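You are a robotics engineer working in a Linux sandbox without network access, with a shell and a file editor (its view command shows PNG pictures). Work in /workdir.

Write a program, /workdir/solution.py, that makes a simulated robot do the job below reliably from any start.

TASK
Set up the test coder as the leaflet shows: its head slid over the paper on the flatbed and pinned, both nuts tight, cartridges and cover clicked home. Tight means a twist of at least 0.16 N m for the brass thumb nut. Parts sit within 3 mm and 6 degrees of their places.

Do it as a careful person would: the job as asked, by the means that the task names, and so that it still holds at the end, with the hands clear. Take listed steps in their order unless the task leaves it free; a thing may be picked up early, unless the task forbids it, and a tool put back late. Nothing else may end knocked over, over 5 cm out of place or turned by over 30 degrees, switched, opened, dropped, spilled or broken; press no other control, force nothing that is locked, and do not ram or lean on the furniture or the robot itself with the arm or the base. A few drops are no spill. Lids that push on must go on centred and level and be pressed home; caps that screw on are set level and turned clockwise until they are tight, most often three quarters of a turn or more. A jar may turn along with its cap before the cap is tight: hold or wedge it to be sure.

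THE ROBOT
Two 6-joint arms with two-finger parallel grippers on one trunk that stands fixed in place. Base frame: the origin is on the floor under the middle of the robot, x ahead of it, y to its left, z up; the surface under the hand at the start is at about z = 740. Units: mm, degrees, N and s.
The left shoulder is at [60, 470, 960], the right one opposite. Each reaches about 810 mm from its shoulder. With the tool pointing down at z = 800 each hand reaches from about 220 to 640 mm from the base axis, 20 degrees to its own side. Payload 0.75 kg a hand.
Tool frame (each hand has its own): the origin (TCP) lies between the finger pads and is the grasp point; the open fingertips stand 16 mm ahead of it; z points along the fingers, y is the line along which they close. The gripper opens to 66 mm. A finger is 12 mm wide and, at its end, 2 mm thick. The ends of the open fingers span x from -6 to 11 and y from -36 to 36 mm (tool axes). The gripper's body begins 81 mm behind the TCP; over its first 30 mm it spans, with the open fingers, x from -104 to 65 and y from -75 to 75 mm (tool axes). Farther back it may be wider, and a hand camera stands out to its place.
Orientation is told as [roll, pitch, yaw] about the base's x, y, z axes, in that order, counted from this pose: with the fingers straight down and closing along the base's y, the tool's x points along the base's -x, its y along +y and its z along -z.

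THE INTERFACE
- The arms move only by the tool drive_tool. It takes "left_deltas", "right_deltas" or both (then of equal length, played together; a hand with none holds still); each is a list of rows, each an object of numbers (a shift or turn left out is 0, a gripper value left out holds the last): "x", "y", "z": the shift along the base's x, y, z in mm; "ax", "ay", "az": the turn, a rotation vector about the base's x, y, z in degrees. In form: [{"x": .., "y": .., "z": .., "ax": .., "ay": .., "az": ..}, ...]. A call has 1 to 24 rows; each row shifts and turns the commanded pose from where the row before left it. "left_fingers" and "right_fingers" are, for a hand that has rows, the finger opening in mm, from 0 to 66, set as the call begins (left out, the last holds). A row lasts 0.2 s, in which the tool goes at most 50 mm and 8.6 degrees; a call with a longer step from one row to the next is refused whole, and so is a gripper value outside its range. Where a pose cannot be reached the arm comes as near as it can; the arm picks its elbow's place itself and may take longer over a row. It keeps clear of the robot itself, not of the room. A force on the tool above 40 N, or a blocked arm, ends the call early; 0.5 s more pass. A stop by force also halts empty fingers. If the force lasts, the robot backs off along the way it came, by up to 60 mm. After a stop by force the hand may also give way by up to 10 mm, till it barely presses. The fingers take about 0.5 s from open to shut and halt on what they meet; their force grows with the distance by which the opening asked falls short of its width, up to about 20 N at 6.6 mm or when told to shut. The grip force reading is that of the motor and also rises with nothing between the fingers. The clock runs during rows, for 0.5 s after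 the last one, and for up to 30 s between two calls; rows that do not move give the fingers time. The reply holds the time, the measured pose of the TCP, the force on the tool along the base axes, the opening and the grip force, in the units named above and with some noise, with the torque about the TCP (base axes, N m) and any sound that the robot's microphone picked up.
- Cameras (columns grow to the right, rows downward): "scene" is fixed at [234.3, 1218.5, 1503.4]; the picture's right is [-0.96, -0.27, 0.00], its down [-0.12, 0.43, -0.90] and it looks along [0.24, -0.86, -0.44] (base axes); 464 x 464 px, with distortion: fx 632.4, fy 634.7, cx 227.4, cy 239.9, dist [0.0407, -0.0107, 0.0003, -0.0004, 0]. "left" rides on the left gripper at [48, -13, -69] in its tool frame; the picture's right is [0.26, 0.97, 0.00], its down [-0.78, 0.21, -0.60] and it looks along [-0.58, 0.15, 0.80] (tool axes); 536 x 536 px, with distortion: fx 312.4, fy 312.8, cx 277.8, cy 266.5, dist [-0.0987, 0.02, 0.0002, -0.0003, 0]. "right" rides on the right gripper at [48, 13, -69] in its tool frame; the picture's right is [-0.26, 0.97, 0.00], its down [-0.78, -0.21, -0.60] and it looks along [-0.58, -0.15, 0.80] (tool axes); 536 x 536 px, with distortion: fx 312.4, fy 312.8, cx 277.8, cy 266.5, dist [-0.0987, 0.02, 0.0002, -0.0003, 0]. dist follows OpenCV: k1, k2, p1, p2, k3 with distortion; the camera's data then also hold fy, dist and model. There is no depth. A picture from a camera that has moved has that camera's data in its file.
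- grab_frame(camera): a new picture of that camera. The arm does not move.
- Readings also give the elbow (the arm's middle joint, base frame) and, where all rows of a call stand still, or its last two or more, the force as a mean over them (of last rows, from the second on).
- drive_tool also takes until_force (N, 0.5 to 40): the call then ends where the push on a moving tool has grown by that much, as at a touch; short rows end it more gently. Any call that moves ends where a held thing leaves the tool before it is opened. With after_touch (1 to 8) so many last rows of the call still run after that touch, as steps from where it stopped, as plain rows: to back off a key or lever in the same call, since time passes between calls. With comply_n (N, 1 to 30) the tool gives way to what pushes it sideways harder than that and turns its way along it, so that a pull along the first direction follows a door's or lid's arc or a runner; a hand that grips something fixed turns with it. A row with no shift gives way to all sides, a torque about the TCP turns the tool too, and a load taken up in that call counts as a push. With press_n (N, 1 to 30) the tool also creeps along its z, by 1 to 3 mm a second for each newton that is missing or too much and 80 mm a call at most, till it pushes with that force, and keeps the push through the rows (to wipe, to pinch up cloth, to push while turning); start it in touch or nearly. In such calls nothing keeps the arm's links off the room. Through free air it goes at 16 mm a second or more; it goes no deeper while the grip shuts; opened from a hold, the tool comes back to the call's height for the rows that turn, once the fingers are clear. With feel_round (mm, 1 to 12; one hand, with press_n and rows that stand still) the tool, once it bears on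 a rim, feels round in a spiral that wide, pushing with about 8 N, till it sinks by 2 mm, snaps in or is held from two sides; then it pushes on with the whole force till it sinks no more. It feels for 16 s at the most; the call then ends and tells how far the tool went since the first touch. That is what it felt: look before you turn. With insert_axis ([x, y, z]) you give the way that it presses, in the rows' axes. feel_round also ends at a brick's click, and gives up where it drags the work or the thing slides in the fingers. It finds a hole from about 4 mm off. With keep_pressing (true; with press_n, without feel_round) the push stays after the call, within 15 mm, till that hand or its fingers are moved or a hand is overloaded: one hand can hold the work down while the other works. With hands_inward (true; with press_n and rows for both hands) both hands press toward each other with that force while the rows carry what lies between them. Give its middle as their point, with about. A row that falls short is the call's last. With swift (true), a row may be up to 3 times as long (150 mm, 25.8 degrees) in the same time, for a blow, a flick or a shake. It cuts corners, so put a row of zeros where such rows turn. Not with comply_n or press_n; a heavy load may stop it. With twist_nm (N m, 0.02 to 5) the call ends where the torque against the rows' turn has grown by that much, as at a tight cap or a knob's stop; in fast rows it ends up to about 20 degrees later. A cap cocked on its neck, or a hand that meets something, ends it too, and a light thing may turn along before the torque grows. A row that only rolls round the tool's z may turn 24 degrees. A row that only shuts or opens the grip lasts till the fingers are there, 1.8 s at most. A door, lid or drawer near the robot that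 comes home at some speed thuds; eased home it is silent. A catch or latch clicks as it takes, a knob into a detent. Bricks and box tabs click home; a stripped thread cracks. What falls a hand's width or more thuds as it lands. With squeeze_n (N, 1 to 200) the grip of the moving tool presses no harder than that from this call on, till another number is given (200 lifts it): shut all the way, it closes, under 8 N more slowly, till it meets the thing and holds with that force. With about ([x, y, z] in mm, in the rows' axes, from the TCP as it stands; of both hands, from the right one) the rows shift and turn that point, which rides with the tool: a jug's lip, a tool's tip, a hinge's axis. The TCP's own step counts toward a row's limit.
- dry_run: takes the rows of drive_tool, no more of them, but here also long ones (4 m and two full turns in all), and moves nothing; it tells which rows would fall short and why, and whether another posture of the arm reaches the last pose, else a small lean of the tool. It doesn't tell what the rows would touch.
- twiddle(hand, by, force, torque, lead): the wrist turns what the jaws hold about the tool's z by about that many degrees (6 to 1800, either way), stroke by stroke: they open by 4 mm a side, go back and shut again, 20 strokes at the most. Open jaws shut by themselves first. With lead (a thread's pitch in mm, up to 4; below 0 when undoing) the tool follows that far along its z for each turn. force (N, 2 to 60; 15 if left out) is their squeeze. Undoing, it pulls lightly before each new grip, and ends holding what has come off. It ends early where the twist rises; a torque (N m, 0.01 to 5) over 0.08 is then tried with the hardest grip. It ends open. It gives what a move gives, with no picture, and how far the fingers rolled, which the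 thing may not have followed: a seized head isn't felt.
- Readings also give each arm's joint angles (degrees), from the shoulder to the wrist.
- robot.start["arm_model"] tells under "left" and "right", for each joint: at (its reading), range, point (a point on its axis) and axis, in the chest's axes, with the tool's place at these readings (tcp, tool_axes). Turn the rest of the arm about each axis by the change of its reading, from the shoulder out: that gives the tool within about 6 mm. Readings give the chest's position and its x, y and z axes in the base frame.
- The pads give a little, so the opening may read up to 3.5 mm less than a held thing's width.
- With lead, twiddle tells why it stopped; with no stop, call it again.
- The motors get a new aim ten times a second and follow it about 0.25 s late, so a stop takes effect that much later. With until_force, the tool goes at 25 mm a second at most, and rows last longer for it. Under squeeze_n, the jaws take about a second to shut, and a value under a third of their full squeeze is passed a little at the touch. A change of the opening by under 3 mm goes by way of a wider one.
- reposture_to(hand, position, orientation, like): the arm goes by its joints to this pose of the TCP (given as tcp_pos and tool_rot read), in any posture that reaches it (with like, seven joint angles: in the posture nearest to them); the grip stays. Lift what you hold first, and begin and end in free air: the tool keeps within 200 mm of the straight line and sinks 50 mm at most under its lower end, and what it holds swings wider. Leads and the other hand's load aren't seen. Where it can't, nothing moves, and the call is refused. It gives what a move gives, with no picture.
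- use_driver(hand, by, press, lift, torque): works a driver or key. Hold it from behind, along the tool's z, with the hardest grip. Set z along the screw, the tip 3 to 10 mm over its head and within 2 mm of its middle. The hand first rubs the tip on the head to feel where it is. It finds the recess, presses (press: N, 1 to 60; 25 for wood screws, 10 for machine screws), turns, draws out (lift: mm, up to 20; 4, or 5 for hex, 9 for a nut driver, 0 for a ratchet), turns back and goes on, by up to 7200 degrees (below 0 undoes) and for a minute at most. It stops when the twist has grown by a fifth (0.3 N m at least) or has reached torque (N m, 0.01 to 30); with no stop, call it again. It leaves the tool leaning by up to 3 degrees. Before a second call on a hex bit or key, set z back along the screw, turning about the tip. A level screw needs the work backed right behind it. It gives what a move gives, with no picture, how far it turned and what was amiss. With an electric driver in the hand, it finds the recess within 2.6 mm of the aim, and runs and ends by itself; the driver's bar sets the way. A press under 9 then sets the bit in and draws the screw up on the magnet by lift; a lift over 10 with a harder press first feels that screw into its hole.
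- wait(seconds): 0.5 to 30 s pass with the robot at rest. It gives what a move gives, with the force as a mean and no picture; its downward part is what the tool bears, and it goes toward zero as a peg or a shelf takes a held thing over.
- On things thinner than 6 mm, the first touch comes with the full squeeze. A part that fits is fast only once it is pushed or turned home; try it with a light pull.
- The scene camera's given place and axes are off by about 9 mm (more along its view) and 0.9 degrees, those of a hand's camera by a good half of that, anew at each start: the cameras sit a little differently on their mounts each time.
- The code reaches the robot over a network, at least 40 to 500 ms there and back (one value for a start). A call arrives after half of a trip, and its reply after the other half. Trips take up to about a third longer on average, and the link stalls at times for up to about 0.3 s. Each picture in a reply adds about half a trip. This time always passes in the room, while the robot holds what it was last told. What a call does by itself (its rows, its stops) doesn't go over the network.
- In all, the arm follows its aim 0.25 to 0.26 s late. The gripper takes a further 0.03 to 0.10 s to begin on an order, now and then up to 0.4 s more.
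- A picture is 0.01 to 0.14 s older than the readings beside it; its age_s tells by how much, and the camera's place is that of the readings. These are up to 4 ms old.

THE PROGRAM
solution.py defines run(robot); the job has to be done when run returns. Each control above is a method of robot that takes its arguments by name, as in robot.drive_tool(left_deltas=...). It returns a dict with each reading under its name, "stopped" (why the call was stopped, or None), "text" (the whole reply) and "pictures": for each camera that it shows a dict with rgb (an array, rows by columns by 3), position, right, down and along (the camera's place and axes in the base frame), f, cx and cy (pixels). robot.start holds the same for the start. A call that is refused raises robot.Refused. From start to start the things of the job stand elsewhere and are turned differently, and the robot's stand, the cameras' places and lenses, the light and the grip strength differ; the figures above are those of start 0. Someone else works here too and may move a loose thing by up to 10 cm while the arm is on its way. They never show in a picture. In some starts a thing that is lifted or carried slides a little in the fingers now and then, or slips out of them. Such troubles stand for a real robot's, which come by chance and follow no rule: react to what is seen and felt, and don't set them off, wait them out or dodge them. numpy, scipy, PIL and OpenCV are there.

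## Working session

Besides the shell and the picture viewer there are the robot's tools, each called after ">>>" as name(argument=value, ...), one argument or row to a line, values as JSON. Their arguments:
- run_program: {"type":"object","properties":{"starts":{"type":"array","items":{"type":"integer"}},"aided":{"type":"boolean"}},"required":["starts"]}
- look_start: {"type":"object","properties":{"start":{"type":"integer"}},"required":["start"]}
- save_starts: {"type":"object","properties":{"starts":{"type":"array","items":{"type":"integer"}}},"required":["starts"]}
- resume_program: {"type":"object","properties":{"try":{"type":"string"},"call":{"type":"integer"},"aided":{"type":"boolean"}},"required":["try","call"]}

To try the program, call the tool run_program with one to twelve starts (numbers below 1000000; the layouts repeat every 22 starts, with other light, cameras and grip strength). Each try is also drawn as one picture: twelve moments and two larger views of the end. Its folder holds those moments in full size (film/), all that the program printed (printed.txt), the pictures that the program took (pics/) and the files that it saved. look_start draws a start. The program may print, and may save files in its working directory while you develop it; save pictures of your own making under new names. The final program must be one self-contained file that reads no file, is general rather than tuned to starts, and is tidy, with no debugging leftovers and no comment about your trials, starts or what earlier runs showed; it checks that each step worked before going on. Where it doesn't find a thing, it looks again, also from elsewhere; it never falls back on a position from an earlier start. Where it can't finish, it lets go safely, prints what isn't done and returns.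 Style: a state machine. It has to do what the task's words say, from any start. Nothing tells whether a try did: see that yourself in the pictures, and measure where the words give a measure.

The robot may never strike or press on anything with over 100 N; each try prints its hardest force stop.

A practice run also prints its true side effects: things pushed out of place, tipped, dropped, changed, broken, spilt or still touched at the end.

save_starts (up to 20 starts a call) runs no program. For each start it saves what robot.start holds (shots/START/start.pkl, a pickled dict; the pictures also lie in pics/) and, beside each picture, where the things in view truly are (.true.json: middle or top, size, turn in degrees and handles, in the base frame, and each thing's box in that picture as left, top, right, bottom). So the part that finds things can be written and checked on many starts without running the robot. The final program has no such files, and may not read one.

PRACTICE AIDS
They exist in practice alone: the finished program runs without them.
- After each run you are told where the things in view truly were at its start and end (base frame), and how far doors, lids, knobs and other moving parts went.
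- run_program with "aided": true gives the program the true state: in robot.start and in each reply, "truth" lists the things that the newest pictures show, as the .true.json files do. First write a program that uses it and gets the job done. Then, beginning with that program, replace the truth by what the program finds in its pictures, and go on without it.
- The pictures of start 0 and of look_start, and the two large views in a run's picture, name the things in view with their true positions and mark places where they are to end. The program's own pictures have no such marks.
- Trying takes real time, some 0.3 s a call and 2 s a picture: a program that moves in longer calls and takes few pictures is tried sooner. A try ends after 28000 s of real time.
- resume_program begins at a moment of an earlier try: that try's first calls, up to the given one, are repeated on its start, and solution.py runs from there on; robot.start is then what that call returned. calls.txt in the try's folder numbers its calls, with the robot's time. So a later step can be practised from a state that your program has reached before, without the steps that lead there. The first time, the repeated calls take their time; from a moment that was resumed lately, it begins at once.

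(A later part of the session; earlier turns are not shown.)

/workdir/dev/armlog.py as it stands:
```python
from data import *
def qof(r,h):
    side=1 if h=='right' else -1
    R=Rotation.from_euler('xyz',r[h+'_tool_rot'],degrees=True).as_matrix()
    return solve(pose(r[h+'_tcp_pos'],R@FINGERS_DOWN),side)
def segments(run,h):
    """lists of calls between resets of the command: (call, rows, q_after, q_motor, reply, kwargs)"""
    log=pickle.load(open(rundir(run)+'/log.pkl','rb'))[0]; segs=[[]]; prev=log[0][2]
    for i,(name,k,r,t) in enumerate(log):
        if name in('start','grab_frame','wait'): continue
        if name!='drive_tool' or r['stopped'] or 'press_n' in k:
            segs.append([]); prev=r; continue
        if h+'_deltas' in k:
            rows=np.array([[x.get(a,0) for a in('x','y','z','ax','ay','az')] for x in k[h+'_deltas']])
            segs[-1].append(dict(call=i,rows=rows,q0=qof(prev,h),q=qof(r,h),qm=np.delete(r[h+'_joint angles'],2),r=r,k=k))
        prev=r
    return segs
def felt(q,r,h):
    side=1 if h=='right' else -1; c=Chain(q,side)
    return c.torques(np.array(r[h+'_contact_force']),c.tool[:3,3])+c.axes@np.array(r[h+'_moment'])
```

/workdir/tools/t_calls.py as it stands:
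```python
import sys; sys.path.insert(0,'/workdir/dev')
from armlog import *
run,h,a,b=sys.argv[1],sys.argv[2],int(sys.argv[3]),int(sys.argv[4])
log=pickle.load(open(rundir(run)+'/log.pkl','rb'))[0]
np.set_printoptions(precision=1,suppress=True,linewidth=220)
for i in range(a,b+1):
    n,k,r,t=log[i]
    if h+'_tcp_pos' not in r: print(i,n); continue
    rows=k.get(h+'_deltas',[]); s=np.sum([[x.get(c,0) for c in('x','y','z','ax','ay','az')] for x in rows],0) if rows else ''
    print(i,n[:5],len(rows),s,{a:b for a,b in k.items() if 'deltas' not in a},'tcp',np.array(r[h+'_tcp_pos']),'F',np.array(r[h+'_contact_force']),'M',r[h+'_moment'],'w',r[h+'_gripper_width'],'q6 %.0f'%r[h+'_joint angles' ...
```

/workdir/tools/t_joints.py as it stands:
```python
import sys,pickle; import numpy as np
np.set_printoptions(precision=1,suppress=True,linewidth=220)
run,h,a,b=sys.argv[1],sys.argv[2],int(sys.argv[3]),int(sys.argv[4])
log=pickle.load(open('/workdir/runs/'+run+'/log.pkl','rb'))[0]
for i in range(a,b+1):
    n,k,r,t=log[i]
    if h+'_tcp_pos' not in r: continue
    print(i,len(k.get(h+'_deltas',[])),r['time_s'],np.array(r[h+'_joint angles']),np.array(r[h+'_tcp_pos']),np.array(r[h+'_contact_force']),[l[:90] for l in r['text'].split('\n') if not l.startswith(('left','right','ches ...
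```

>>> run_program(
  starts=[92,114,88,90,91,94,95,101,102,103,104,106],
  aided=true,
)

```text
start 92: the program ran to its end; ended at 1625 s after 630 calls; force stops 0; side effects: none; picture: runs/028_start92/film.png
truly, at the start (base frame, mm): paper guide middle [325.0, -268.0, 748.0], turned 82.0 degrees; paper guide middle [409.0, -325.0, 748.0], turned 59.0 degrees; hold-down roller middle [512.0, -350.0, 760.0], turned -90.0 degrees; lock pin middle [642.0, -364.0, 750.0], turned -85.0 degrees; photo eye middle [695.0, -438.0, 764.0], turned 158.0 degrees; brass thumb nut middle [382.0, -532.0, 748.0], turned 44.0 degrees; brass thumb nut middle [391.0, -383.0, 748.0], turned 36.0 degrees; print cartridge middle [641.0, 19.0, 770.0], turned 82.0 degrees; print cartridge middle [378.0, 245.0, 770.0], turned 151.0 degrees; print cartridge middle [498.0, 328.0, 770.0], turned -130.0 degrees; head cover middle [542.0, 201.0, 765.0], turned -9.0 degrees; coder head middle [524.0, 47.0, 807.0], slid to 0.0 (shut 0.0, open 215.0)
truly, at the end (base frame, mm): paper guide middle [412.0, -39.0, 770.0], turned 90.0 degrees; paper guide middle [412.0, -160.0, 770.0], turned -90.0 degrees; hold-down roller middle [354.0, -101.0, 773.0], turned 90.0 degrees; lock pin middle [564.0, -100.0, 858.0], turned 76.0 degrees; photo eye middle [484.0, -43.0, 806.0], turned -126.0 degrees; brass thumb nut middle [395.0, -161.0, 786.0], turned -24.0 degrees; brass thumb nut middle [395.0, -39.0, 786.0], turned -163.0 degrees; head cover middle [484.0, -100.0, 833.0], turned 90.0 degrees
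truly, parts that move: coder head slides from 0 (shut) to 215 (open) mm: 0 at the start, 0 to 145.2 on the way, 145.1 at the end
The coder is set up.
calls 631 pics 133 real 1904 cpu 291

start 114: the program ran to its end; ended at 1829 s after 684 calls; force stops 0; side effects: none; picture: runs/028_start114/film.png
truly, at the start (base frame, mm): paper guide middle [325.0, -268.0, 748.0], turned 82.0 degrees; paper guide middle [409.0, -325.0, 748.0], turned 59.0 degrees; hold-down roller middle [512.0, -350.0, 760.0], turned -90.0 degrees; lock pin middle [642.0, -364.0, 750.0], turned -85.0 degrees; photo eye middle [695.0, -438.0, 764.0], turned 158.0 degrees; brass thumb nut middle [382.0, -532.0, 748.0], turned 44.0 degrees; brass thumb nut middle [391.0, -383.0, 748.0], turned 36.0 degrees; print cartridge middle [641.0, 19.0, 770.0], turned 82.0 degrees; print cartridge middle [378.0, 245.0, 770.0], turned 151.0 degrees; print cartridge middle [498.0, 328.0, 770.0], turned -130.0 degrees; head cover middle [542.0, 201.0, 765.0], turned -9.0 degrees; coder head middle [524.0, 47.0, 807.0], slid to 0.0 (shut 0.0, open 215.0)
truly, at the end (base frame, mm): paper guide middle [411.0, -39.0, 770.0], turned -90.0 degrees; paper guide middle [412.0, -161.0, 770.0], turned -90.0 degrees; hold-down roller middle [353.0, -100.0, 773.0], turned 90.0 degrees; lock pin middle [564.0, -101.0, 858.0], turned 104.0 degrees; photo eye middle [484.0, -44.0, 806.0], turned -56.0 degrees; brass thumb nut middle [395.0, -161.0, 786.0], turned 143.0 degrees; brass thumb nut middle [395.0, -39.0, 786.0], turned -71.0 degrees; head cover middle [484.0, -100.0, 833.0], turned 90.0 degrees
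truly, parts that move: coder head slides from 0 (shut) to 215 (open) mm: 0 at the start, 0 to 145.5 on the way, 145.3 at the end
The coder is set up.
calls 685 pics 162 real 2131 cpu 389

start 88: the program ran to its end; ended at 1194 s after 542 calls; force stops 0; side effects: none; picture: runs/028_start88/film.png
truly, at the start (base frame, mm): paper guide middle [454.0, -339.0, 748.0], turned -179.0 degrees; paper guide middle [368.0, -336.0, 748.0], turned -68.0 degrees; hold-down roller middle [512.0, -400.0, 760.0], turned -90.0 degrees; lock pin middle [513.0, -550.0, 750.0], turned 41.0 degrees; photo eye middle [323.0, -495.0, 764.0], turned 35.0 degrees; brass thumb nut middle [702.0, -385.0, 748.0], turned 137.0 degrees; brass thumb nut middle [664.0, -308.0, 748.0], turned -40.0 degrees; print cartridge middle [548.0, 191.0, 770.0], turned -59.0 degrees; print cartridge middle [330.0, 117.0, 770.0], turned 127.0 degrees; print cartridge middle [640.0, 74.0, 770.0], turned -120.0 degrees; head cover middle [376.0, 285.0, 765.0], turned 101.0 degrees; coder head middle [524.0, -3.0, 807.0], slid to 0.0 (shut 0.0, open 215.0)
truly, at the end (base frame, mm): paper guide middle [412.0, -210.0, 770.0], turned 90.0 degrees; paper guide middle [412.0, -89.0, 770.0], turned -90.0 degrees; hold-down roller middle [353.0, -149.0, 773.0], turned -90.0 degrees; lock pin middle [564.0, -150.0, 858.0], turned 92.0 degrees; photo eye middle [485.0, -93.0, 806.0], turned 123.0 degrees; brass thumb nut middle [395.0, -211.0, 786.0], turned -172.0 degrees; brass thumb nut middle [395.0, -89.0, 786.0], turned -78.0 degrees; head cover middle [484.0, -150.0, 833.0], turned 90.0 degrees
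truly, parts that move: coder head slides from 0 (shut) to 215 (open) mm: 0 at the start, 0 to 145.3 on the way, 145 at the end
The coder is set up.
calls 543 pics 116 real 1601 cpu 209

start 90: the program ran to its end; ended at 1252 s after 508 calls; force stops 0; side effects: none; picture: runs/028_start90/film.png
truly, at the start (base frame, mm): paper guide middle [663.0, -130.0, 748.0], turned -7.0 degrees; paper guide middle [328.0, -293.0, 748.0], turned -160.0 degrees; hold-down roller middle [462.0, -250.0, 760.0], turned -90.0 degrees; lock pin middle [386.0, -333.0, 750.0], turned -156.0 degrees; photo eye middle [685.0, -287.0, 764.0], turned 55.0 degrees; brass thumb nut middle [339.0, -416.0, 748.0], turned 151.0 degrees; brass thumb nut middle [374.0, -223.0, 748.0], turned -162.0 degrees; print cartridge middle [289.0, 411.0, 770.0], turned -166.0 degrees; print cartridge middle [295.0, 352.0, 770.0], turned -61.0 degrees; print cartridge middle [621.0, -31.0, 770.0], turned 38.0 degrees; head cover middle [471.0, 315.0, 765.0], turned -141.0 degrees; coder head middle [474.0, 147.0, 807.0], slid to 0.0 (shut 0.0, open 215.0)
truly, at the end (base frame, mm): paper guide middle [360.0, -62.0, 770.0], turned -90.0 degrees; paper guide middle [361.0, 62.0, 770.0], turned -90.0 degrees; hold-down roller middle [303.0, 1.0, 773.0], turned 90.0 degrees; lock pin middle [515.0, 0.0, 858.0], turned 179.0 degrees; photo eye middle [434.0, 56.0, 806.0], turned -79.0 degrees; brass thumb nut middle [345.0, -61.0, 786.0], turned -34.0 degrees; brass thumb nut middle [345.0, 61.0, 786.0], turned 50.0 degrees; head cover middle [434.0, 0.0, 833.0], turned 90.0 degrees
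truly, parts that move: coder head slides from 0 (shut) to 215 (open) mm: 0 at the start, 0 to 145.5 on the way, 145.1 at the end
The coder is set up.
calls 509 pics 108 real 1700 cpu 264

start 91: the program ran to its end; ended at 1207 s after 545 calls; force stops 0; side effects: none; picture: runs/028_start91/film.png
truly, at the start (base frame, mm): paper guide middle [602.0, -327.0, 748.0], turned 93.0 degrees; paper guide middle [392.0, -374.0, 748.0], turned 104.0 degrees; hold-down roller middle [462.0, -450.0, 760.0], turned -90.0 degrees; photo eye middle [333.0, -417.0, 764.0], turned -99.0 degrees; brass thumb nut middle [396.0, -518.0, 748.0], turned -112.0 degrees; brass thumb nut middle [679.0, -498.0, 748.0], turned -164.0 degrees; print cartridge middle [550.0, 103.0, 770.0], turned 32.0 degrees; print cartridge middle [348.0, 102.0, 770.0], turned -26.0 degrees; print cartridge middle [672.0, -112.0, 770.0], turned 87.0 degrees; head cover middle [432.0, 259.0, 765.0], turned -137.0 degrees; folded yellow t-shirt middle [436.0, 835.0, 771.0], turned -89.0 degrees; folded yellow t-shirt middle [439.0, 839.0, 750.0], turned -91.0 degrees; coder head middle [474.0, -53.0, 807.0], slid to 0.0 (shut 0.0, open 215.0)
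truly, at the end (base frame, mm): paper guide middle [360.0, -261.0, 770.0], turned 90.0 degrees; paper guide middle [361.0, -139.0, 770.0], turned -90.0 degrees; hold-down roller middle [304.0, -200.0, 773.0], turned 90.0 degrees; lock pin middle [514.0, -200.0, 858.0], turned 62.0 degrees; brass thumb nut middle [345.0, -261.0, 786.0], turned -176.0 degrees; print cartridge middle [434.0, -224.0, 804.0], turned -90.0 degrees; head cover middle [434.0, -200.0, 833.0], turned 90.0 degrees; coder head middle [474.0, -198.0, 807.0], slid to 145.0 (shut 0.0, open 215.0)
truly, parts that move: coder head slides from 0 (shut) to 215 (open) mm: 0 at the start, 0 to 145.8 on the way, 145 at the end
The coder is set up.
calls 546 pics 118 real 1606 cpu 214

start 94: the program ran to its end; ended at 1175 s after 505 calls; force stops 0; side effects: none; picture: runs/028_start94/film.png
truly, at the start (base frame, mm): paper guide middle [395.0, -314.0, 748.0], turned 157.0 degrees; paper guide middle [637.0, -191.0, 748.0], turned 45.0 degrees; hold-down roller middle [462.0, -350.0, 760.0], turned -90.0 degrees; lock pin middle [461.0, -505.0, 750.0], turned -26.0 degrees; photo eye middle [268.0, -222.0, 764.0], turned -47.0 degrees; brass thumb nut middle [377.0, -539.0, 748.0], turned -158.0 degrees; brass thumb nut middle [311.0, -326.0, 748.0], turned 60.0 degrees; print cartridge middle [342.0, 245.0, 770.0], turned 126.0 degrees; print cartridge middle [366.0, 176.0, 770.0], turned 50.0 degrees; print cartridge middle [630.0, 25.0, 770.0], turned 36.0 degrees; head cover middle [508.0, 232.0, 765.0], turned 119.0 degrees; coder head middle [474.0, 47.0, 807.0], slid to 0.0 (shut 0.0, open 215.0)
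truly, at the end (base frame, mm): paper guide middle [360.0, -40.0, 770.0], turned 90.0 degrees; paper guide middle [361.0, -161.0, 770.0], turned 90.0 degrees; hold-down roller middle [303.0, -99.0, 773.0], turned -90.0 degrees; photo eye middle [434.0, -43.0, 806.0], turned 30.0 degrees; brass thumb nut middle [345.0, -161.0, 786.0], turned -176.0 degrees; print cartridge middle [434.0, -76.0, 804.0], turned -90.0 degrees; print cartridge middle [434.0, -100.0, 804.0], turned -90.0 degrees; print cartridge middle [434.0, -124.0, 804.0], turned -90.0 degrees; head cover middle [434.0, -100.0, 833.0], turned 90.0 degrees
truly, parts that move: coder head slides from 0 (shut) to 215 (open) mm: 0 at the start, 0 to 145.5 on the way, 144.9 at the end
The coder is set up.
calls 506 pics 105 real 1554 cpu 192

start 95: the program ran to its end; ended at 726 s after 325 calls; force stops 9, the hardest at 58 N; side effects: tc pin is still touched; picture: runs/028_start95/film.png
truly, at the start (base frame, mm): paper guide middle [351.0, -349.0, 748.0], turned -162.0 degrees; paper guide middle [626.0, -230.0, 748.0], turned -37.0 degrees; hold-down roller middle [462.0, -300.0, 760.0], turned -90.0 degrees; lock pin middle [598.0, 33.0, 750.0], turned -124.0 degrees; photo eye middle [331.0, -447.0, 764.0], turned 20.0 degrees; brass thumb nut middle [359.0, -226.0, 748.0], turned -127.0 degrees; brass thumb nut middle [309.0, -258.0, 748.0], turned -177.0 degrees; print cartridge middle [504.0, 229.0, 770.0], turned 174.0 degrees; print cartridge middle [437.0, 243.0, 770.0], turned 76.0 degrees; print cartridge middle [385.0, 346.0, 770.0], turned -110.0 degrees; head cover middle [539.0, 311.0, 765.0], turned 1.0 degrees; coder head middle [474.0, 97.0, 807.0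], slid to 0.0 (shut 0.0, open 215.0)
truly, at the end (base frame, mm): paper guide middle [361.0, -111.0, 770.0], turned 90.0 degrees; hold-down roller middle [303.0, -50.0, 773.0], turned -90.0 degrees; lock pin middle [598.0, 45.0, 749.0], turned -119.0 degrees; photo eye middle [331.0, -447.0, 764.0], turned 20.0 degrees; brass thumb nut middle [345.0, -111.0, 786.0], turned 46.0 degrees; print cartridge middle [504.0, 229.0, 770.0], turned 174.0 degrees; print cartridge middle [437.0, 243.0, 770.0], turned 76.0 degrees; print cartridge middle [385.0, 346.0, 770.0], turned -110.0 degrees; head cover middle [539.0, 311.0, 765.0], turned 1.0 degrees; coder head middle [474.0, -48.0, 807.0], slid to 144.9 (shut 0.0, open 215.0); leaflet middle [788.0, 321.0, 873.0], turned -98.0 degrees
truly, parts that move: coder head slides from 0 (shut) to 215 (open) mm: 0 at the start, 0 to 146.5 on the way, 144.9 at the end
Giving up: no free way for the left hand
Giving up: no free way for the left hand
Not done: lock pin, black cartridge, blue cartridge, red cartridge, cover, photo eye
calls 326 pics 71 real 1319 cpu 208

start 101: the program ran to its end; ended at 1161 s after 538 calls; force stops 0; side effects: none; picture: runs/028_start101/film.png
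truly, at the start (base frame, mm): paper guide middle [399.0, -467.0, 748.0], turned 9.0 degrees; paper guide middle [548.0, -594.0, 748.0], turned -80.0 degrees; hold-down roller middle [512.0, -400.0, 760.0], turned -90.0 degrees; lock pin middle [514.0, -296.0, 750.0], turned 96.0 degrees; photo eye middle [347.0, -323.0, 764.0], turned 179.0 degrees; brass thumb nut middle [375.0, -405.0, 748.0], turned -75.0 degrees; brass thumb nut middle [636.0, -363.0, 748.0], turned 72.0 degrees; print cartridge middle [474.0, 107.0, 770.0], turned -131.0 degrees; print cartridge middle [312.0, 77.0, 770.0], turned 174.0 degrees; print cartridge middle [352.0, 309.0, 770.0], turned 7.0 degrees; head cover middle [599.0, 190.0, 765.0], turned 70.0 degrees; coder head middle [524.0, -3.0, 807.0], slid to 0.0 (shut 0.0, open 215.0)
truly, at the end (base frame, mm): paper guide middle [411.0, -89.0, 770.0], turned -90.0 degrees; paper guide middle [411.0, -211.0, 770.0], turned -90.0 degrees; hold-down roller middle [353.0, -149.0, 773.0], turned -90.0 degrees; photo eye middle [484.0, -93.0, 806.0], turned 178.0 degrees; brass thumb nut middle [395.0, -89.0, 786.0], turned 91.0 degrees; brass thumb nut middle [395.0, -211.0, 786.0], turned 17.0 degrees; head cover middle [484.0, -150.0, 833.0], turned 90.0 degrees
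truly, parts that move: coder head slides from 0 (shut) to 215 (open) mm: 0 at the start, 0 to 145.2 on the way, 144.9 at the end
The coder is set up.
calls 539 pics 113 real 1688 cpu 273

start 102: the program ran to its end; ended at 1147 s after 533 calls; force stops 0; side effects: none; picture: runs/028_start102/film.png
truly, at the start (base frame, mm): paper guide middle [647.0, -210.0, 748.0], turned 4.0 degrees; paper guide middle [377.0, -408.0, 748.0], turned -66.0 degrees; hold-down roller middle [462.0, -350.0, 760.0], turned -90.0 degrees; lock pin middle [599.0, -88.0, 750.0], turned 64.0 degrees; brass thumb nut middle [544.0, -463.0, 748.0], turned -121.0 degrees; print cartridge middle [398.0, 169.0, 770.0], turned 123.0 degrees; print cartridge middle [319.0, 367.0, 770.0], turned -61.0 degrees; print cartridge middle [499.0, 179.0, 770.0], turned 26.0 degrees; head cover middle [356.0, 269.0, 765.0], turned -153.0 degrees; coder head middle [474.0, 47.0, 807.0], slid to 0.0 (shut 0.0, open 215.0)
truly, at the end (base frame, mm): paper guide middle [361.0, -161.0, 770.0], turned 90.0 degrees; paper guide middle [362.0, -39.0, 770.0], turned 90.0 degrees; hold-down roller middle [303.0, -100.0, 773.0], turned -90.0 degrees; head cover middle [434.0, -100.0, 833.0], turned 90.0 degrees
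truly, parts that move: coder head slides from 0 (shut) to 215 (open) mm: 0 at the start, 0 to 150.4 on the way, 144.9 at the end
The coder is set up.
calls 534 pics 113 real 1511 cpu 195

start 103: the program ran to its end; ended at 1186 s after 549 calls; force stops 0; side effects: none; picture: runs/028_start103/film.png
truly, at the start (base frame, mm): paper guide middle [365.0, -205.0, 748.0], turned 95.0 degrees; hold-down roller middle [462.0, -250.0, 760.0], turned -90.0 degrees; lock pin middle [602.0, -350.0, 750.0], turned -40.0 degrees; photo eye middle [352.0, -277.0, 764.0], turned 160.0 degrees; brass thumb nut middle [447.0, -384.0, 748.0], turned 156.0 degrees; brass thumb nut middle [641.0, -289.0, 748.0], turned -14.0 degrees; print cartridge middle [285.0, 437.0, 770.0], turned -40.0 degrees; print cartridge middle [421.0, 469.0, 770.0], turned 83.0 degrees; print cartridge middle [605.0, 42.0, 770.0], turned -165.0 degrees; head cover middle [399.0, 390.0, 765.0], turned -142.0 degrees; coder head middle [474.0, 147.0, 807.0], slid to 0.0 (shut 0.0, open 215.0)
truly, at the end (base frame, mm): paper guide middle [361.0, 62.0, 770.0], turned -91.0 degrees; paper guide middle [361.0, -61.0, 770.0], turned -90.0 degrees; hold-down roller middle [302.0, -1.0, 773.0], turned -90.0 degrees; lock pin middle [513.0, 0.0, 858.0], turned 91.0 degrees; photo eye middle [434.0, 57.0, 806.0], turned -108.0 degrees; brass thumb nut middle [345.0, 61.0, 786.0], turned 98.0 degrees; brass thumb nut middle [345.0, -61.0, 786.0], turned 147.0 degrees; head cover middle [434.0, 0.0, 833.0], turned 90.0 degrees; leaflet middle [666.0, 392.0, 873.0], turned -85.0 degrees
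truly, parts that move: coder head slides from 0 (shut) to 215 (open) mm: 0 at the start, 0 to 146.7 on the way, 145.1 at the end
The coder is set up.
calls 550 pics 114 real 1537 cpu 159

start 104: the program ran to its end; ended at 1100 s after 532 calls; force stops 0; side effects: none; picture: runs/028_start104/film.png
truly, at the start (base frame, mm): paper guide middle [248.0, 212.0, 748.0], turned -2.0 degrees; paper guide middle [648.0, 81.0, 748.0], turned 24.0 degrees; hold-down roller middle [462.0, -50.0, 760.0], turned -90.0 degrees; lock pin middle [372.0, -144.0, 750.0], turned 133.0 degrees; photo eye middle [288.0, -92.0, 764.0], turned 80.0 degrees; brass thumb nut middle [350.0, -54.0, 748.0], turned 154.0 degrees; brass thumb nut middle [536.0, -215.0, 748.0], turned 109.0 degrees; print cartridge middle [437.0, 644.0, 770.0], turned -12.0 degrees; print cartridge middle [281.0, 442.0, 770.0], turned 130.0 degrees; print cartridge middle [373.0, 561.0, 770.0], turned -60.0 degrees; head cover middle [654.0, 223.0, 765.0], turned -95.0 degrees; coder head middle [474.0, 347.0, 807.0], slid to 0.0 (shut 0.0, open 215.0)
truly, at the end (base frame, mm): paper guide middle [361.0, 261.0, 770.0], turned -90.0 degrees; paper guide middle [361.0, 139.0, 770.0], turned 90.0 degrees; hold-down roller middle [303.0, 201.0, 773.0], turned 90.0 degrees; lock pin middle [514.0, 201.0, 858.0], turned 162.0 degrees; photo eye middle [434.0, 257.0, 806.0], turned 19.0 degrees; brass thumb nut middle [345.0, 261.0, 786.0], turned 172.0 degrees; brass thumb nut middle [345.0, 139.0, 786.0], turned 176.0 degrees; head cover middle [434.0, 200.0, 833.0], turned 90.0 degrees; coder head middle [474.0, 202.0, 807.0], slid to 145.0 (shut 0.0, open 215.0)
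truly, parts that move: coder head slides from 0 (shut) to 215 (open) mm: 0 at the start, 0 to 145.3 on the way, 145 at the end
The coder is set up.
calls 533 pics 112 real 1576 cpu 216

start 106: the program ran to its end; ended at 1133 s after 516 calls; force stops 0; side effects: none; picture: runs/028_start106/film.png
truly, at the start (base frame, mm): paper guide middle [396.0, -293.0, 748.0], turned 86.0 degrees; paper guide middle [412.0, -177.0, 748.0], turned -107.0 degrees; hold-down roller middle [512.0, -150.0, 760.0], turned -90.0 degrees; lock pin middle [668.0, 297.0, 750.0], turned -37.0 degrees; photo eye middle [477.0, -293.0, 764.0], turned -30.0 degrees; brass thumb nut middle [304.0, 119.0, 748.0], turned 156.0 degrees; brass thumb nut middle [363.0, -80.0, 748.0], turned 126.0 degrees; print cartridge middle [518.0, 409.0, 770.0], turned 167.0 degrees; print cartridge middle [413.0, 556.0, 770.0], turned -179.0 degrees; print cartridge middle [638.0, 360.0, 770.0], turned -170.0 degrees; head cover middle [423.0, 469.0, 765.0], turned -88.0 degrees; coder head middle [524.0, 247.0, 807.0], slid to 0.0 (shut 0.0, open 215.0)
truly, at the end (base frame, mm): paper guide middle [411.0, 161.0, 770.0], turned -91.0 degrees; paper guide middle [410.0, 38.0, 770.0], turned 90.0 degrees; hold-down roller middle [352.0, 101.0, 773.0], turned -90.0 degrees; lock pin middle [564.0, 100.0, 858.0], turned 6.0 degrees; photo eye middle [484.0, 157.0, 806.0], turned -45.0 degrees; brass thumb nut middle [395.0, 161.0, 786.0], turned -98.0 degrees; brass thumb nut middle [395.0, 39.0, 786.0], turned 120.0 degrees; head cover middle [484.0, 100.0, 833.0], turned 90.0 degrees
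truly, parts that move: coder head slides from 0 (shut) to 215 (open) mm: 0 at the start, 0 to 145.5 on the way, 144.9 at the end
The coder is set up.
calls 517 pics 112 real 1529 cpu 205
```

```bash
cd /workdir; awk '/STATE slide/{f=1} f' runs/028_start95/say.txt | cut -c1-230 | head -110
```

```text
[285] STATE slide cpu 148
[285] SLIDE left cost 0.5 to 0.0 width 29 lean 8
[288]    orient 0.77 221 [ 0.1  0.5 -0.3  0.  -0.   0. ]
[288]    head 0.77 175 [ -0.  145.2  -0.   -0.   -0.    0. ]
[291]   shut 28.7 of 29 [ 0.2 -1.8  0.2]
[292]   slid 1.35 lead 1.3 [-7.5  9.1 -0.9] None None
[293]   slid 0.85 lead 2.2 [-7.9  9.6  1.3] None None
[294]   slid -0.96 lead 1.2 [ 4.  -4.   6.4] None None
[295]   slid 1.06 lead 0.2 [ 12.2 -14.4  -2.7] None None
[296]   slid 1.06 lead 1.2 [-5.   6.6 -1.7] None None
[297]   slid 0.44 lead 1.7 [-8.5  9.9  0. ] None None
[300]    orient 0.88 288 [-0.  -0.  -0.7  0.1 -0.   0. ]
[300]    head 0.70 173 [ 0.3  0.2 -0.  -0.  -0.  -0. ]
[300] STATE choose cpu 152
[300] STATE fetch cpu 152
[300] FETCH lock pin left cost 23.0 13.0 rough width 8.0 lean 37 [198.4  83.6   9.9] [  5.8 -21.5 -31.5   2.6   4.   12.6   0.6   0.6]
[302]    orient failed 0.00 0
[302]    sees lock pin 0.72 0.77 65 [-0.7  1.2 -0.  -0.  -0.   0.8]
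[306]   pick miss3 [ 1.2  1.9 -0.3] tight [-8.9  7.4  5.9]
[307]   shut 6.5 of 8.0
[308]     REPLY ['stopped in row 7 (left hand): the force on the tool passed its limit at 58 N (the readings are from after the stop); the commanded pose is now the measured one']
[309]    askew 0.67 66 [ 4.3 -0.   0.6 -2.   5.6 -8.9] flat would be [ 2.5  0.  -8.1]
[309]    orient failed 0.00 0
[309] STATE carry cpu 172
[309] STATE rest cpu 172
[309] REST cost 9.3 [ 61.1 223.1  32.8  99.4  43.4 -99.4] lean 43
[309] TROUBLE no free way for the left hand
[309] STATE recover cpu 176
[310]     REPLY ['stopped in row 5 (left hand): the force on the tool passed its limit at 40 N (the readings are from after the stop); the commanded pose is now the measured one']
[311]    askew 0.73 67 [ 4.7  0.   1.8 -2.1  7.4 -8.6] flat would be [ 2.5  0.  -8.1]
[311]    orient failed 0.00 0
[311]    head 0.00 0 [0.  0.2 0.  0.  0.  0. ]
[311] STATE carry cpu 176
[311] STATE rest cpu 176
[311] REST cost 9.4 [-61.1 127.8  32.8 -67.2  70.6  67.2] lean 45
[311] TROUBLE no free way for the left hand
[311] STATE recover cpu 180
[312]     REPLY ['stopped in row 5 (left hand): the force on the tool passed its limit at 40 N (the readings are from after the stop); the commanded pose is now the measured one']
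[313]    askew 0.75 67 [ 4.8  0.   2.2 -2.   8.1 -8.2] flat would be [ 2.5  0.  -8.1]
[313]    orient failed 0.00 0
[313]    head 0.00 0 [0.  0.2 0.  0.  0.  0. ]
[313] STATE carry cpu 180
[313] STATE rest cpu 180
[313] REST cost 9.4 [-16.9 197.1  32.8  99.4  43.4 -99.4] lean 45
[313] TROUBLE no free way for the left hand
[313] STATE recover cpu 184
[314]     REPLY ['stopped in row 4 (left hand): the force on the tool passed its limit at 40 N (the readings are from after the stop); the commanded pose is now the measured one']
[315]    askew 0.75 67 [ 4.8  0.1  2.3 -2.   8.2 -8. ] flat would be [ 2.5  0.  -8.1]
[315]    orient failed 0.00 0
[315]    head 0.00 0 [0.  0.2 0.  0.  0.  0. ]
[315] STATE carry cpu 184
[315] STATE rest cpu 184
[315] REST cost 9.4 [-43.6 155.7  32.8 -52.2  78.6  52.2] lean 46
[315] TROUBLE no free way for the left hand
[315] STATE recover cpu 188
[316]     REPLY ['stopped in row 4 (left hand): the force on the tool passed its limit at 40 N (the readings are from after the stop); the commanded pose is now the measured one']
[317]    askew 0.75 67 [ 4.8  0.   2.2 -1.9  8.2 -7.8] flat would be [ 2.5  0.  -8.1]
[317]    orient failed 0.00 0
[317]    head 0.00 0 [0.  0.2 0.  0.  0.  0. ]
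[317] STATE carry cpu 188
[317] STATE rest cpu 188
[317] REST cost 9.4 [-108.1  193.4   32.8  -21.3   88.2   21.3] lean 45
[317] TROUBLE no free way for the left hand
[317] STATE recover cpu 192
[318]     REPLY ['stopped in row 6 (left hand): the force on the tool passed its limit at 40 N (the readings are from after the stop); the commanded pose is now the measured one']
[319]    askew 0.79 67 [ 4.8  0.   2.2 -1.7  8.7 -7.7] flat would be [ 2.5  0.  -8.1]
[319]    orient failed 0.00 0
[319]    head 0.00 0 [0.  0.2 0.  0.  0.  0. ]
[319] STATE carry cpu 192
[319] STATE rest cpu 192
[319] REST cost 9.4 [  40.4  164.2   32.8  112.2   27.1 -112.1] lean 46
[319] TROUBLE no free way for the left hand
[319] STATE recover cpu 197
[320]     REPLY ['stopped in row 5 (left hand): the force on the tool passed its limit at 40 N (the readings are from after the stop); the commanded pose is now the measured one']
[321]    askew 0.78 67 [ 4.8  0.   2.1 -1.7  8.9 -7.6] flat would be [ 2.5  0.  -8.1]
[321]    orient failed 0.00 0
[321]    head 0.00 0 [0.  0.2 0.  0.  0.  0. ]
[321] STATE carry cpu 197
[321] STATE rest cpu 197
[321] REST cost 9.4 [ 61.1 223.1  32.8  99.4  43.4 -99.4] lean 46
[321] TROUBLE no free way for the left hand
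[321] STATE recover cpu 201
[322]     REPLY ['stopped in row 5 (left hand): the force on the tool passed its limit at 40 N (the readings are from after the stop); the commanded pose is now the measured one']
[323]    askew 0.77 67 [ 4.8  0.   2.1 -1.6  8.9 -7.5] flat would be [ 2.5  0.  -8.1]
[323]    orient failed 0.00 0
[323]    head 0.00 0 [0.  0.2 0.  0.  0.  0. ]
[323] STATE carry cpu 201
[323] STATE rest cpu 201
[323] REST cost 9.4 [-82.1 141.4  32.8 -21.3  88.2  21.3] lean 46
[323] TROUBLE no free way for the left hand
[323] STATE recover cpu 204
[324]     REPLY ['stopped in row 5 (left hand): the force on the tool passed its limit at 40 N (the readings are from after the stop); the commanded pose is now the measured one']
[325]    askew 0.78 67 [ 4.8  0.   2.1 -1.7  9.  -7.5] flat would be [ 2.5  0.  -8.1]
[325]    orient failed 0.00 0
[325]    head 0.00 0 [0.  0.2 0.  0.  0.  0. ]
[325] STATE carry cpu 204
[325] STATE rest cpu 204
[325] REST cost 9.4 [-82.1 141.4  32.8 -21.3  88.2  21.3] lean 46
[325] TROUBLE no free way for the left hand
[325] STATE give_up cpu 207
[325] TROUBLE no free way for the left hand
[325] STATE report cpu 208
```

View /workdir/runs/028_start95/film.png

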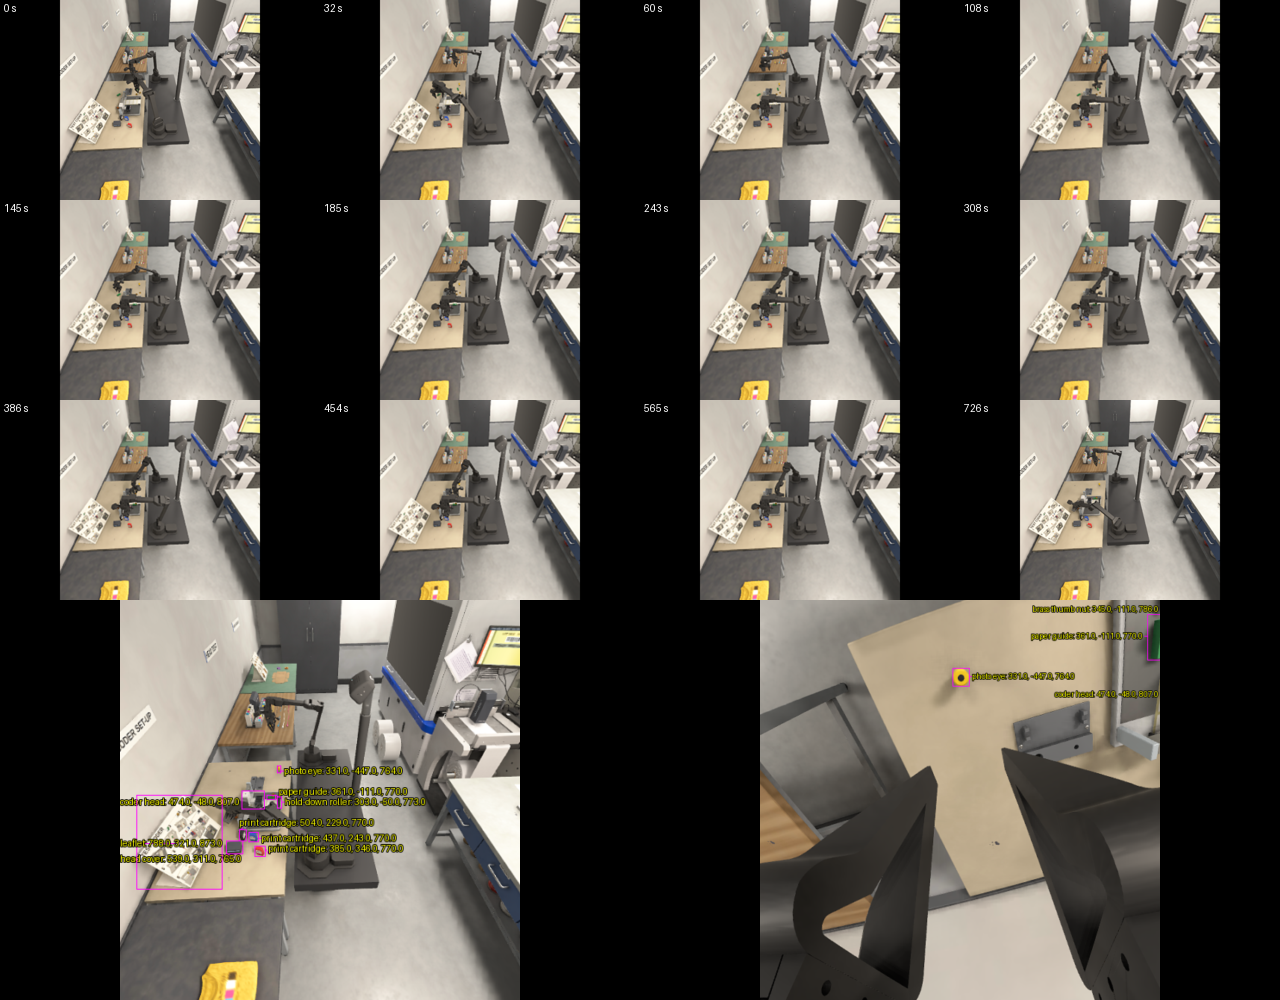

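```bash
cd /workdir; grep -E "TROUBLE|limit at|left the tool|CRASH" runs/028_*/say.txt | grep -v start95 | cut -c1-170 | head -40; grep -E "RAKE|found|FETCH black" runs/028_start92/say.txt runs/028_start114/say.txt | cut -c1-170
```

```text
runs/028_start101/say.txt:[324] TROUBLE the lock pin is not where it was
runs/028_start104/say.txt:[356] TROUBLE the lock pin is not where it was
runs/028_start106/say.txt:[51] TROUBLE the paper guide is not where it was
runs/028_start114/say.txt:[207] TROUBLE the thumb nut is not where it was
runs/028_start114/say.txt:[319] TROUBLE the roller is not where it was
runs/028_start114/say.txt:[350] TROUBLE the roller is not where it was
runs/028_start88/say.txt:[187] TROUBLE the thumb nut is not where it was
runs/028_start92/say.txt:[290] RAKE cost 7.6 q [  43.9   65.6   35.5  -34.7   31.8 -133.8] axle [ 0.   8.7 99.6]
runs/028_start92/say.txt:[297]   RAKE at [-0.4  1.2 -4.1] [ 12.  -12.1  -4.7]
runs/028_start92/say.txt:[298]   RAKED [-2.5 12.3 -3.2] [ 10.4 -12.6  -6.2]
runs/028_start92/say.txt:[299]   RAKED [ 1.7 32.7  0.9] [  9.9 -11.1  -5. ]
runs/028_start92/say.txt:[300]   RAKED [ 0.4 49.7  1.7] [10.3 -9.5 -5.5]
runs/028_start92/say.txt:[301]   RAKED [ 0.5 77.8  0.8] [ 5.4 -5.3 -6.8]
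runs/028_start92/say.txt:[302]   RAKED [-0.5 92.9  1.4] [ 8.  -6.2 -5.5]
runs/028_start92/say.txt:[303]   RAKED [ 2.1 78.5  5.3] [-6.8  6.6  1.8]
runs/028_start92/say.txt:[315] found [('black cartridge', array([206.6, 210.7,   9.8]), np.float64(0.00011820378325918502))]
runs/028_start92/say.txt:[325] RAKE cost 2.9 q [ 30.3  57.3  46.7  28.   39.8 124.5] axle [-17.4   4.3  98.4]
runs/028_start92/say.txt:[332]   RAKE at [-0.3  0.2 -1.9] [-11.1   7.    0.3]
runs/028_start92/say.txt:[333]   RAKED [-1.9 14.6 -7.3] [14.2 -8.  -4. ]
runs/028_start92/say.txt:[334]   RAKED [ 0.9 33.4  1.7] [13.4 -7.  -4.6]
runs/028_start92/say.txt:[335]   RAKED [-1.4 51.8  0.5] [14.1 -6.  -3.7]
runs/028_start92/say.txt:[336]   RAKED [-0.6 75.6 -0.8] [11.8 -4.1 -3.9]
runs/028_start92/say.txt:[337]   RAKED [-0.6 94.3 -0.3] [11.8 -5.4 -5.1]
runs/028_start92/say.txt:[338]   RAKED [ 1.6 78.   4.6] [-10.1   4.3   0.6]
runs/028_start92/say.txt:[352] found [('black cartridge', array([219.9, 282.9,   9.9]), np.float64(-8.173735994751798e-05))]
runs/028_start92/say.txt:[414] FETCH black cartridge left cost 19.6 9.6 rough width 40.0 lean 42 [219.9 282.9   9.9] [36.  -5.2 41.7  5.9  4.  24.6 -0.1  0.8]
runs/028_start92/say.txt:[434] FETCH black cartridge right cost 6.9 3.4 direct width 40 lean 45 [-75.  190.8  32.8] 
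runs/028_start92/say.txt:[437] FETCH black cartridge right cost 6.8 3.4 direct width 40 lean 45 [-67.6 193.7  32.9] 
runs/028_start114/say.txt:[201] found [('thumb nut', array([ -66.1, -433.1,   12.9]), np.float64(-7.899254556724805e-05))]
runs/028_start114/say.txt:[213] found [('thumb nut', array([ -68.7, -432.9,    8.7]), np.float64(0.999999999266795))]
runs/028_start114/say.txt:[340] found late [('roller', array([-46.2, 143.3,  33.3]), np.float64(0.999998580801932))]
runs/028_start114/say.txt:[371] found late [('roller', array([-43.8, 155.9,  33.4]), np.float64(0.9999990232866365))]
runs/028_start114/say.txt:[382] RAKE cost 7.8 q [  43.9   65.7   35.6  -35.    31.8 -133.4] axle [ 0.   8.7 99.6]
runs/028_start114/say.txt:[389]   RAKE at [ 1.6  2.1 -1.1] [ 2.6 -2.1 -3.9]
runs/028_start114/say.txt:[390]   RAKED [-2.5 10.4 -2.6] [ 11.9 -14.3  -3.9]
runs/028_start114/say.txt:[391]   RAKED [-0.7 33.3 -1.3] [ 10.3 -11.1  -5. ]
runs/028_start114/say.txt:[392]   RAKED [-0.7 51.6 -1.2] [  9.9 -10.2  -4.2]
runs/028_start114/say.txt:[393]   RAKED [ 1.5 78.4 -1.1] [ 9.1 -8.4 -5.8]
runs/028_start114/say.txt:[394]   RAKED [ 0.8 96.9 -0. ] [ 5.9 -5.8 -7.2]
runs/028_start114/say.txt:[395]   RAKED [ 1.4 78.1  6. ] [-6.8  5.9  1.9]
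runs/028_start114/say.txt:[408] found [('black cartridge', array([213.3, 188.4,  29.9]), np.float64(0.9999947109754979))]
runs/028_start114/say.txt:[478] FETCH black cartridge left cost 15.5 5.5 rough width 20.0 lean 41 [213.3 188.4  29.9] [ 23.5  -7.8 -40.4   3.6   0.   41.1   0.    0.3]
runs/028_start114/say.txt:[495] FETCH black cartridge right cost 1.0 0.1 direct width 40 lean 8 [-71.2 134.7  53. ] 
```

```bash
cd /workdir/tools; cat t_block.py; timeout 200 python3 t_calls.py 028_start95 left 300 314 | cut -c1-260; timeout 200 python3 t_joints.py 028_start95 left 300 312 | cut -c1-200
```

```text
import sys; sys.path.insert(0,'/workdir/dev')
from rebuild import *
run=sys.argv[1]; calls=[int(a) for a in sys.argv[3:]]
job,log,vs,M=rebuild(run,calls[0]); h=job.hands[sys.argv[2]=='right']; sc=job.scene
print('offsets',h.calibration.offsets,'links',h.calibration.links,'base',to_vector(h.calibration.base))
pts,spreads,needs=hand_points(h.name)
for c in calls:
    r=log[c][2]
    if 'left_tcp_pos' not in r: continue
    h.take(r); P=pts+h.opening*spreads; X=apply(h.tool,P)
    out=[]
    for nm,ob in (('coder',Obstacles([sc.coder()])),('parts',Obstacles(sc.standing()))):
        g=ob.gaps(X); k=np.argmin(g); out.append('%s gap %.1f tool%s at %s'%(nm,g[k],P[k].round(0),X[k].round(0)))
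    print(c,'q',h.q.round(1),'F',h.force,'tip',apply(h.tool,TIP).round(0),' | '.join(out))
300 grab_frame
301 drive 22 [188.1  47.1 -75.2  -4.5 -63.4 -97.5] {'left_fingers': 20.594411575016736} tcp [624.7  58.  800.4] F [-3.7  2.9  2.6] M [0.01, -0.02, 0.01] w 20.9 q6 -4  
302 grab_frame
303 drive 5 [-14.4 -12.2 -27.5   0.4   0.5   1.1] {} tcp [612.3  46.  774.6] F [ 3.3 -1.2  2.7] M [0.11, 0.3, -0.09] w 20.9 q6 -2  
304 drive 5 [-0.7 -6.6 14.1 -0.9 -1.4 -0.5] {} tcp [612.7  46.1 772.5] F [15.  -7.8 -3.2] M [0.17, 0.33, -0.17] w 20.9 q6 -2  
305 drive 9 [ -8.5  -1.5 -23.1   1.3   1.2  -0.5] {} tcp [606.   41.  765.5] F [-0.7  1.3  2.2] M [-0.06, -0.07, -0.01] w 21.0 q6 -3  
306 drive 4 [-2.  -2.2 -1.6 -0.5  0.6  0.5] {} tcp [605.   41.1 763.5] F [-8.9  7.4  5.9] M [-0.04, -0.28, -0.07] w 20.8 q6 -2  
307 drive 2 [0. 0. 0. 0. 0. 0.] {'left_fingers': 0.0} tcp [606.3  39.5 765.4] F [-1.4  2.3  3.4] M [-0.17, -0.18, -0.09] w 6.5 q6 -2  
308 drive 7 [29.9 20.1 59.7 -0.9 -2.4 -0. ] {} tcp [605.7  40.9 765.3] F [ 7.5 -4.7 -0.5] M [0.09, 0.02, -0.02] w 6.5 q6 -4 stopped in row 
309 grab_frame
310 drive 7 [ 1.5  1.7 56.1 -0.5 -0.8  0.1] {} tcp [605.7  41.9 765.3] F [ 9.6 -5.9 -0.4] M [0.1, 0.1, -0.08] w 6.5 q6 -3 stopped in row 
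311 grab_frame
312 drive 7 [-0.8  3.3 49.9 -0.  -0.1  0.1] {} tcp [606.   42.6 765.3] F [10.3 -6.4 -0.7] M [0.1, 0.07, -0.06] w 6.5 q6 -3 stopped in row 
313 grab_frame
314 drive 7 [ 1.5  1.7 56.1 -0.5 -0.8  0.1] {} tcp [606.3  43.6 765.6] F [ 8.2 -5.4 -4.6] M [0.16, 0.04, 0.05] w 6.2 q6 -3 stopped in row 
301 22 667.7 [31.3 65.7  0.  38.1 25.  44.8 -3.9] [624.7  58.  800.4] [-3.7  2.9  2.6] []
303 5 669.7 [33.1 66.6  0.  41.2 24.7 40.3 -2.2] [612.3  46.  774.6] [ 3.3 -1.2  2.7] []
304 5 671.4 [33.1 66.6  0.  41.9 25.  39.1 -2.4] [612.7  46.1 772.5] [15.  -7.8 -3.2] []
305 9 673.9 [33.8 66.8  0.  42.5 24.8 38.5 -3. ] [606.   41.  765.5] [-0.7  1.3  2.2] []
306 4 675.5 [33.9 67.1  0.  42.3 24.4 38.9 -2.2] [605.   41.1 763.5] [-8.9  7.4  5.9] []
307 2 676.8 [34.  67.   0.  42.3 24.8 38.2 -2.2] [606.3  39.5 765.4] [-1.4  2.3  3.4] []
308 7 679.0 [33.9 68.   0.  39.6 23.3 41.6 -3.6] [605.7  40.9 765.3] [ 7.5 -4.7 -0.5] ['stops so far: 1, the hardest at 58 N', 'stopped in row 7 (left hand): the force on the tool passed its limit at 
310 7 684.5 [33.9 67.8  0.  40.  23.  41.3 -3.2] [605.7  41.9 765.3] [ 9.6 -5.9 -0.4] ['stops so far: 2, the hardest at 58 N', 'stopped in row 5 (left hand): the force on the tool passed its limit at 
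312 7 691.0 [33.9 67.5  0.  40.6 22.9 40.8 -3. ] [606.   42.6 765.3] [10.3 -6.4 -0.7] ['stops so far: 3, the hardest at 58 N', 'stopped in row 5 (left hand): the force on the tool passed its limit at 
```

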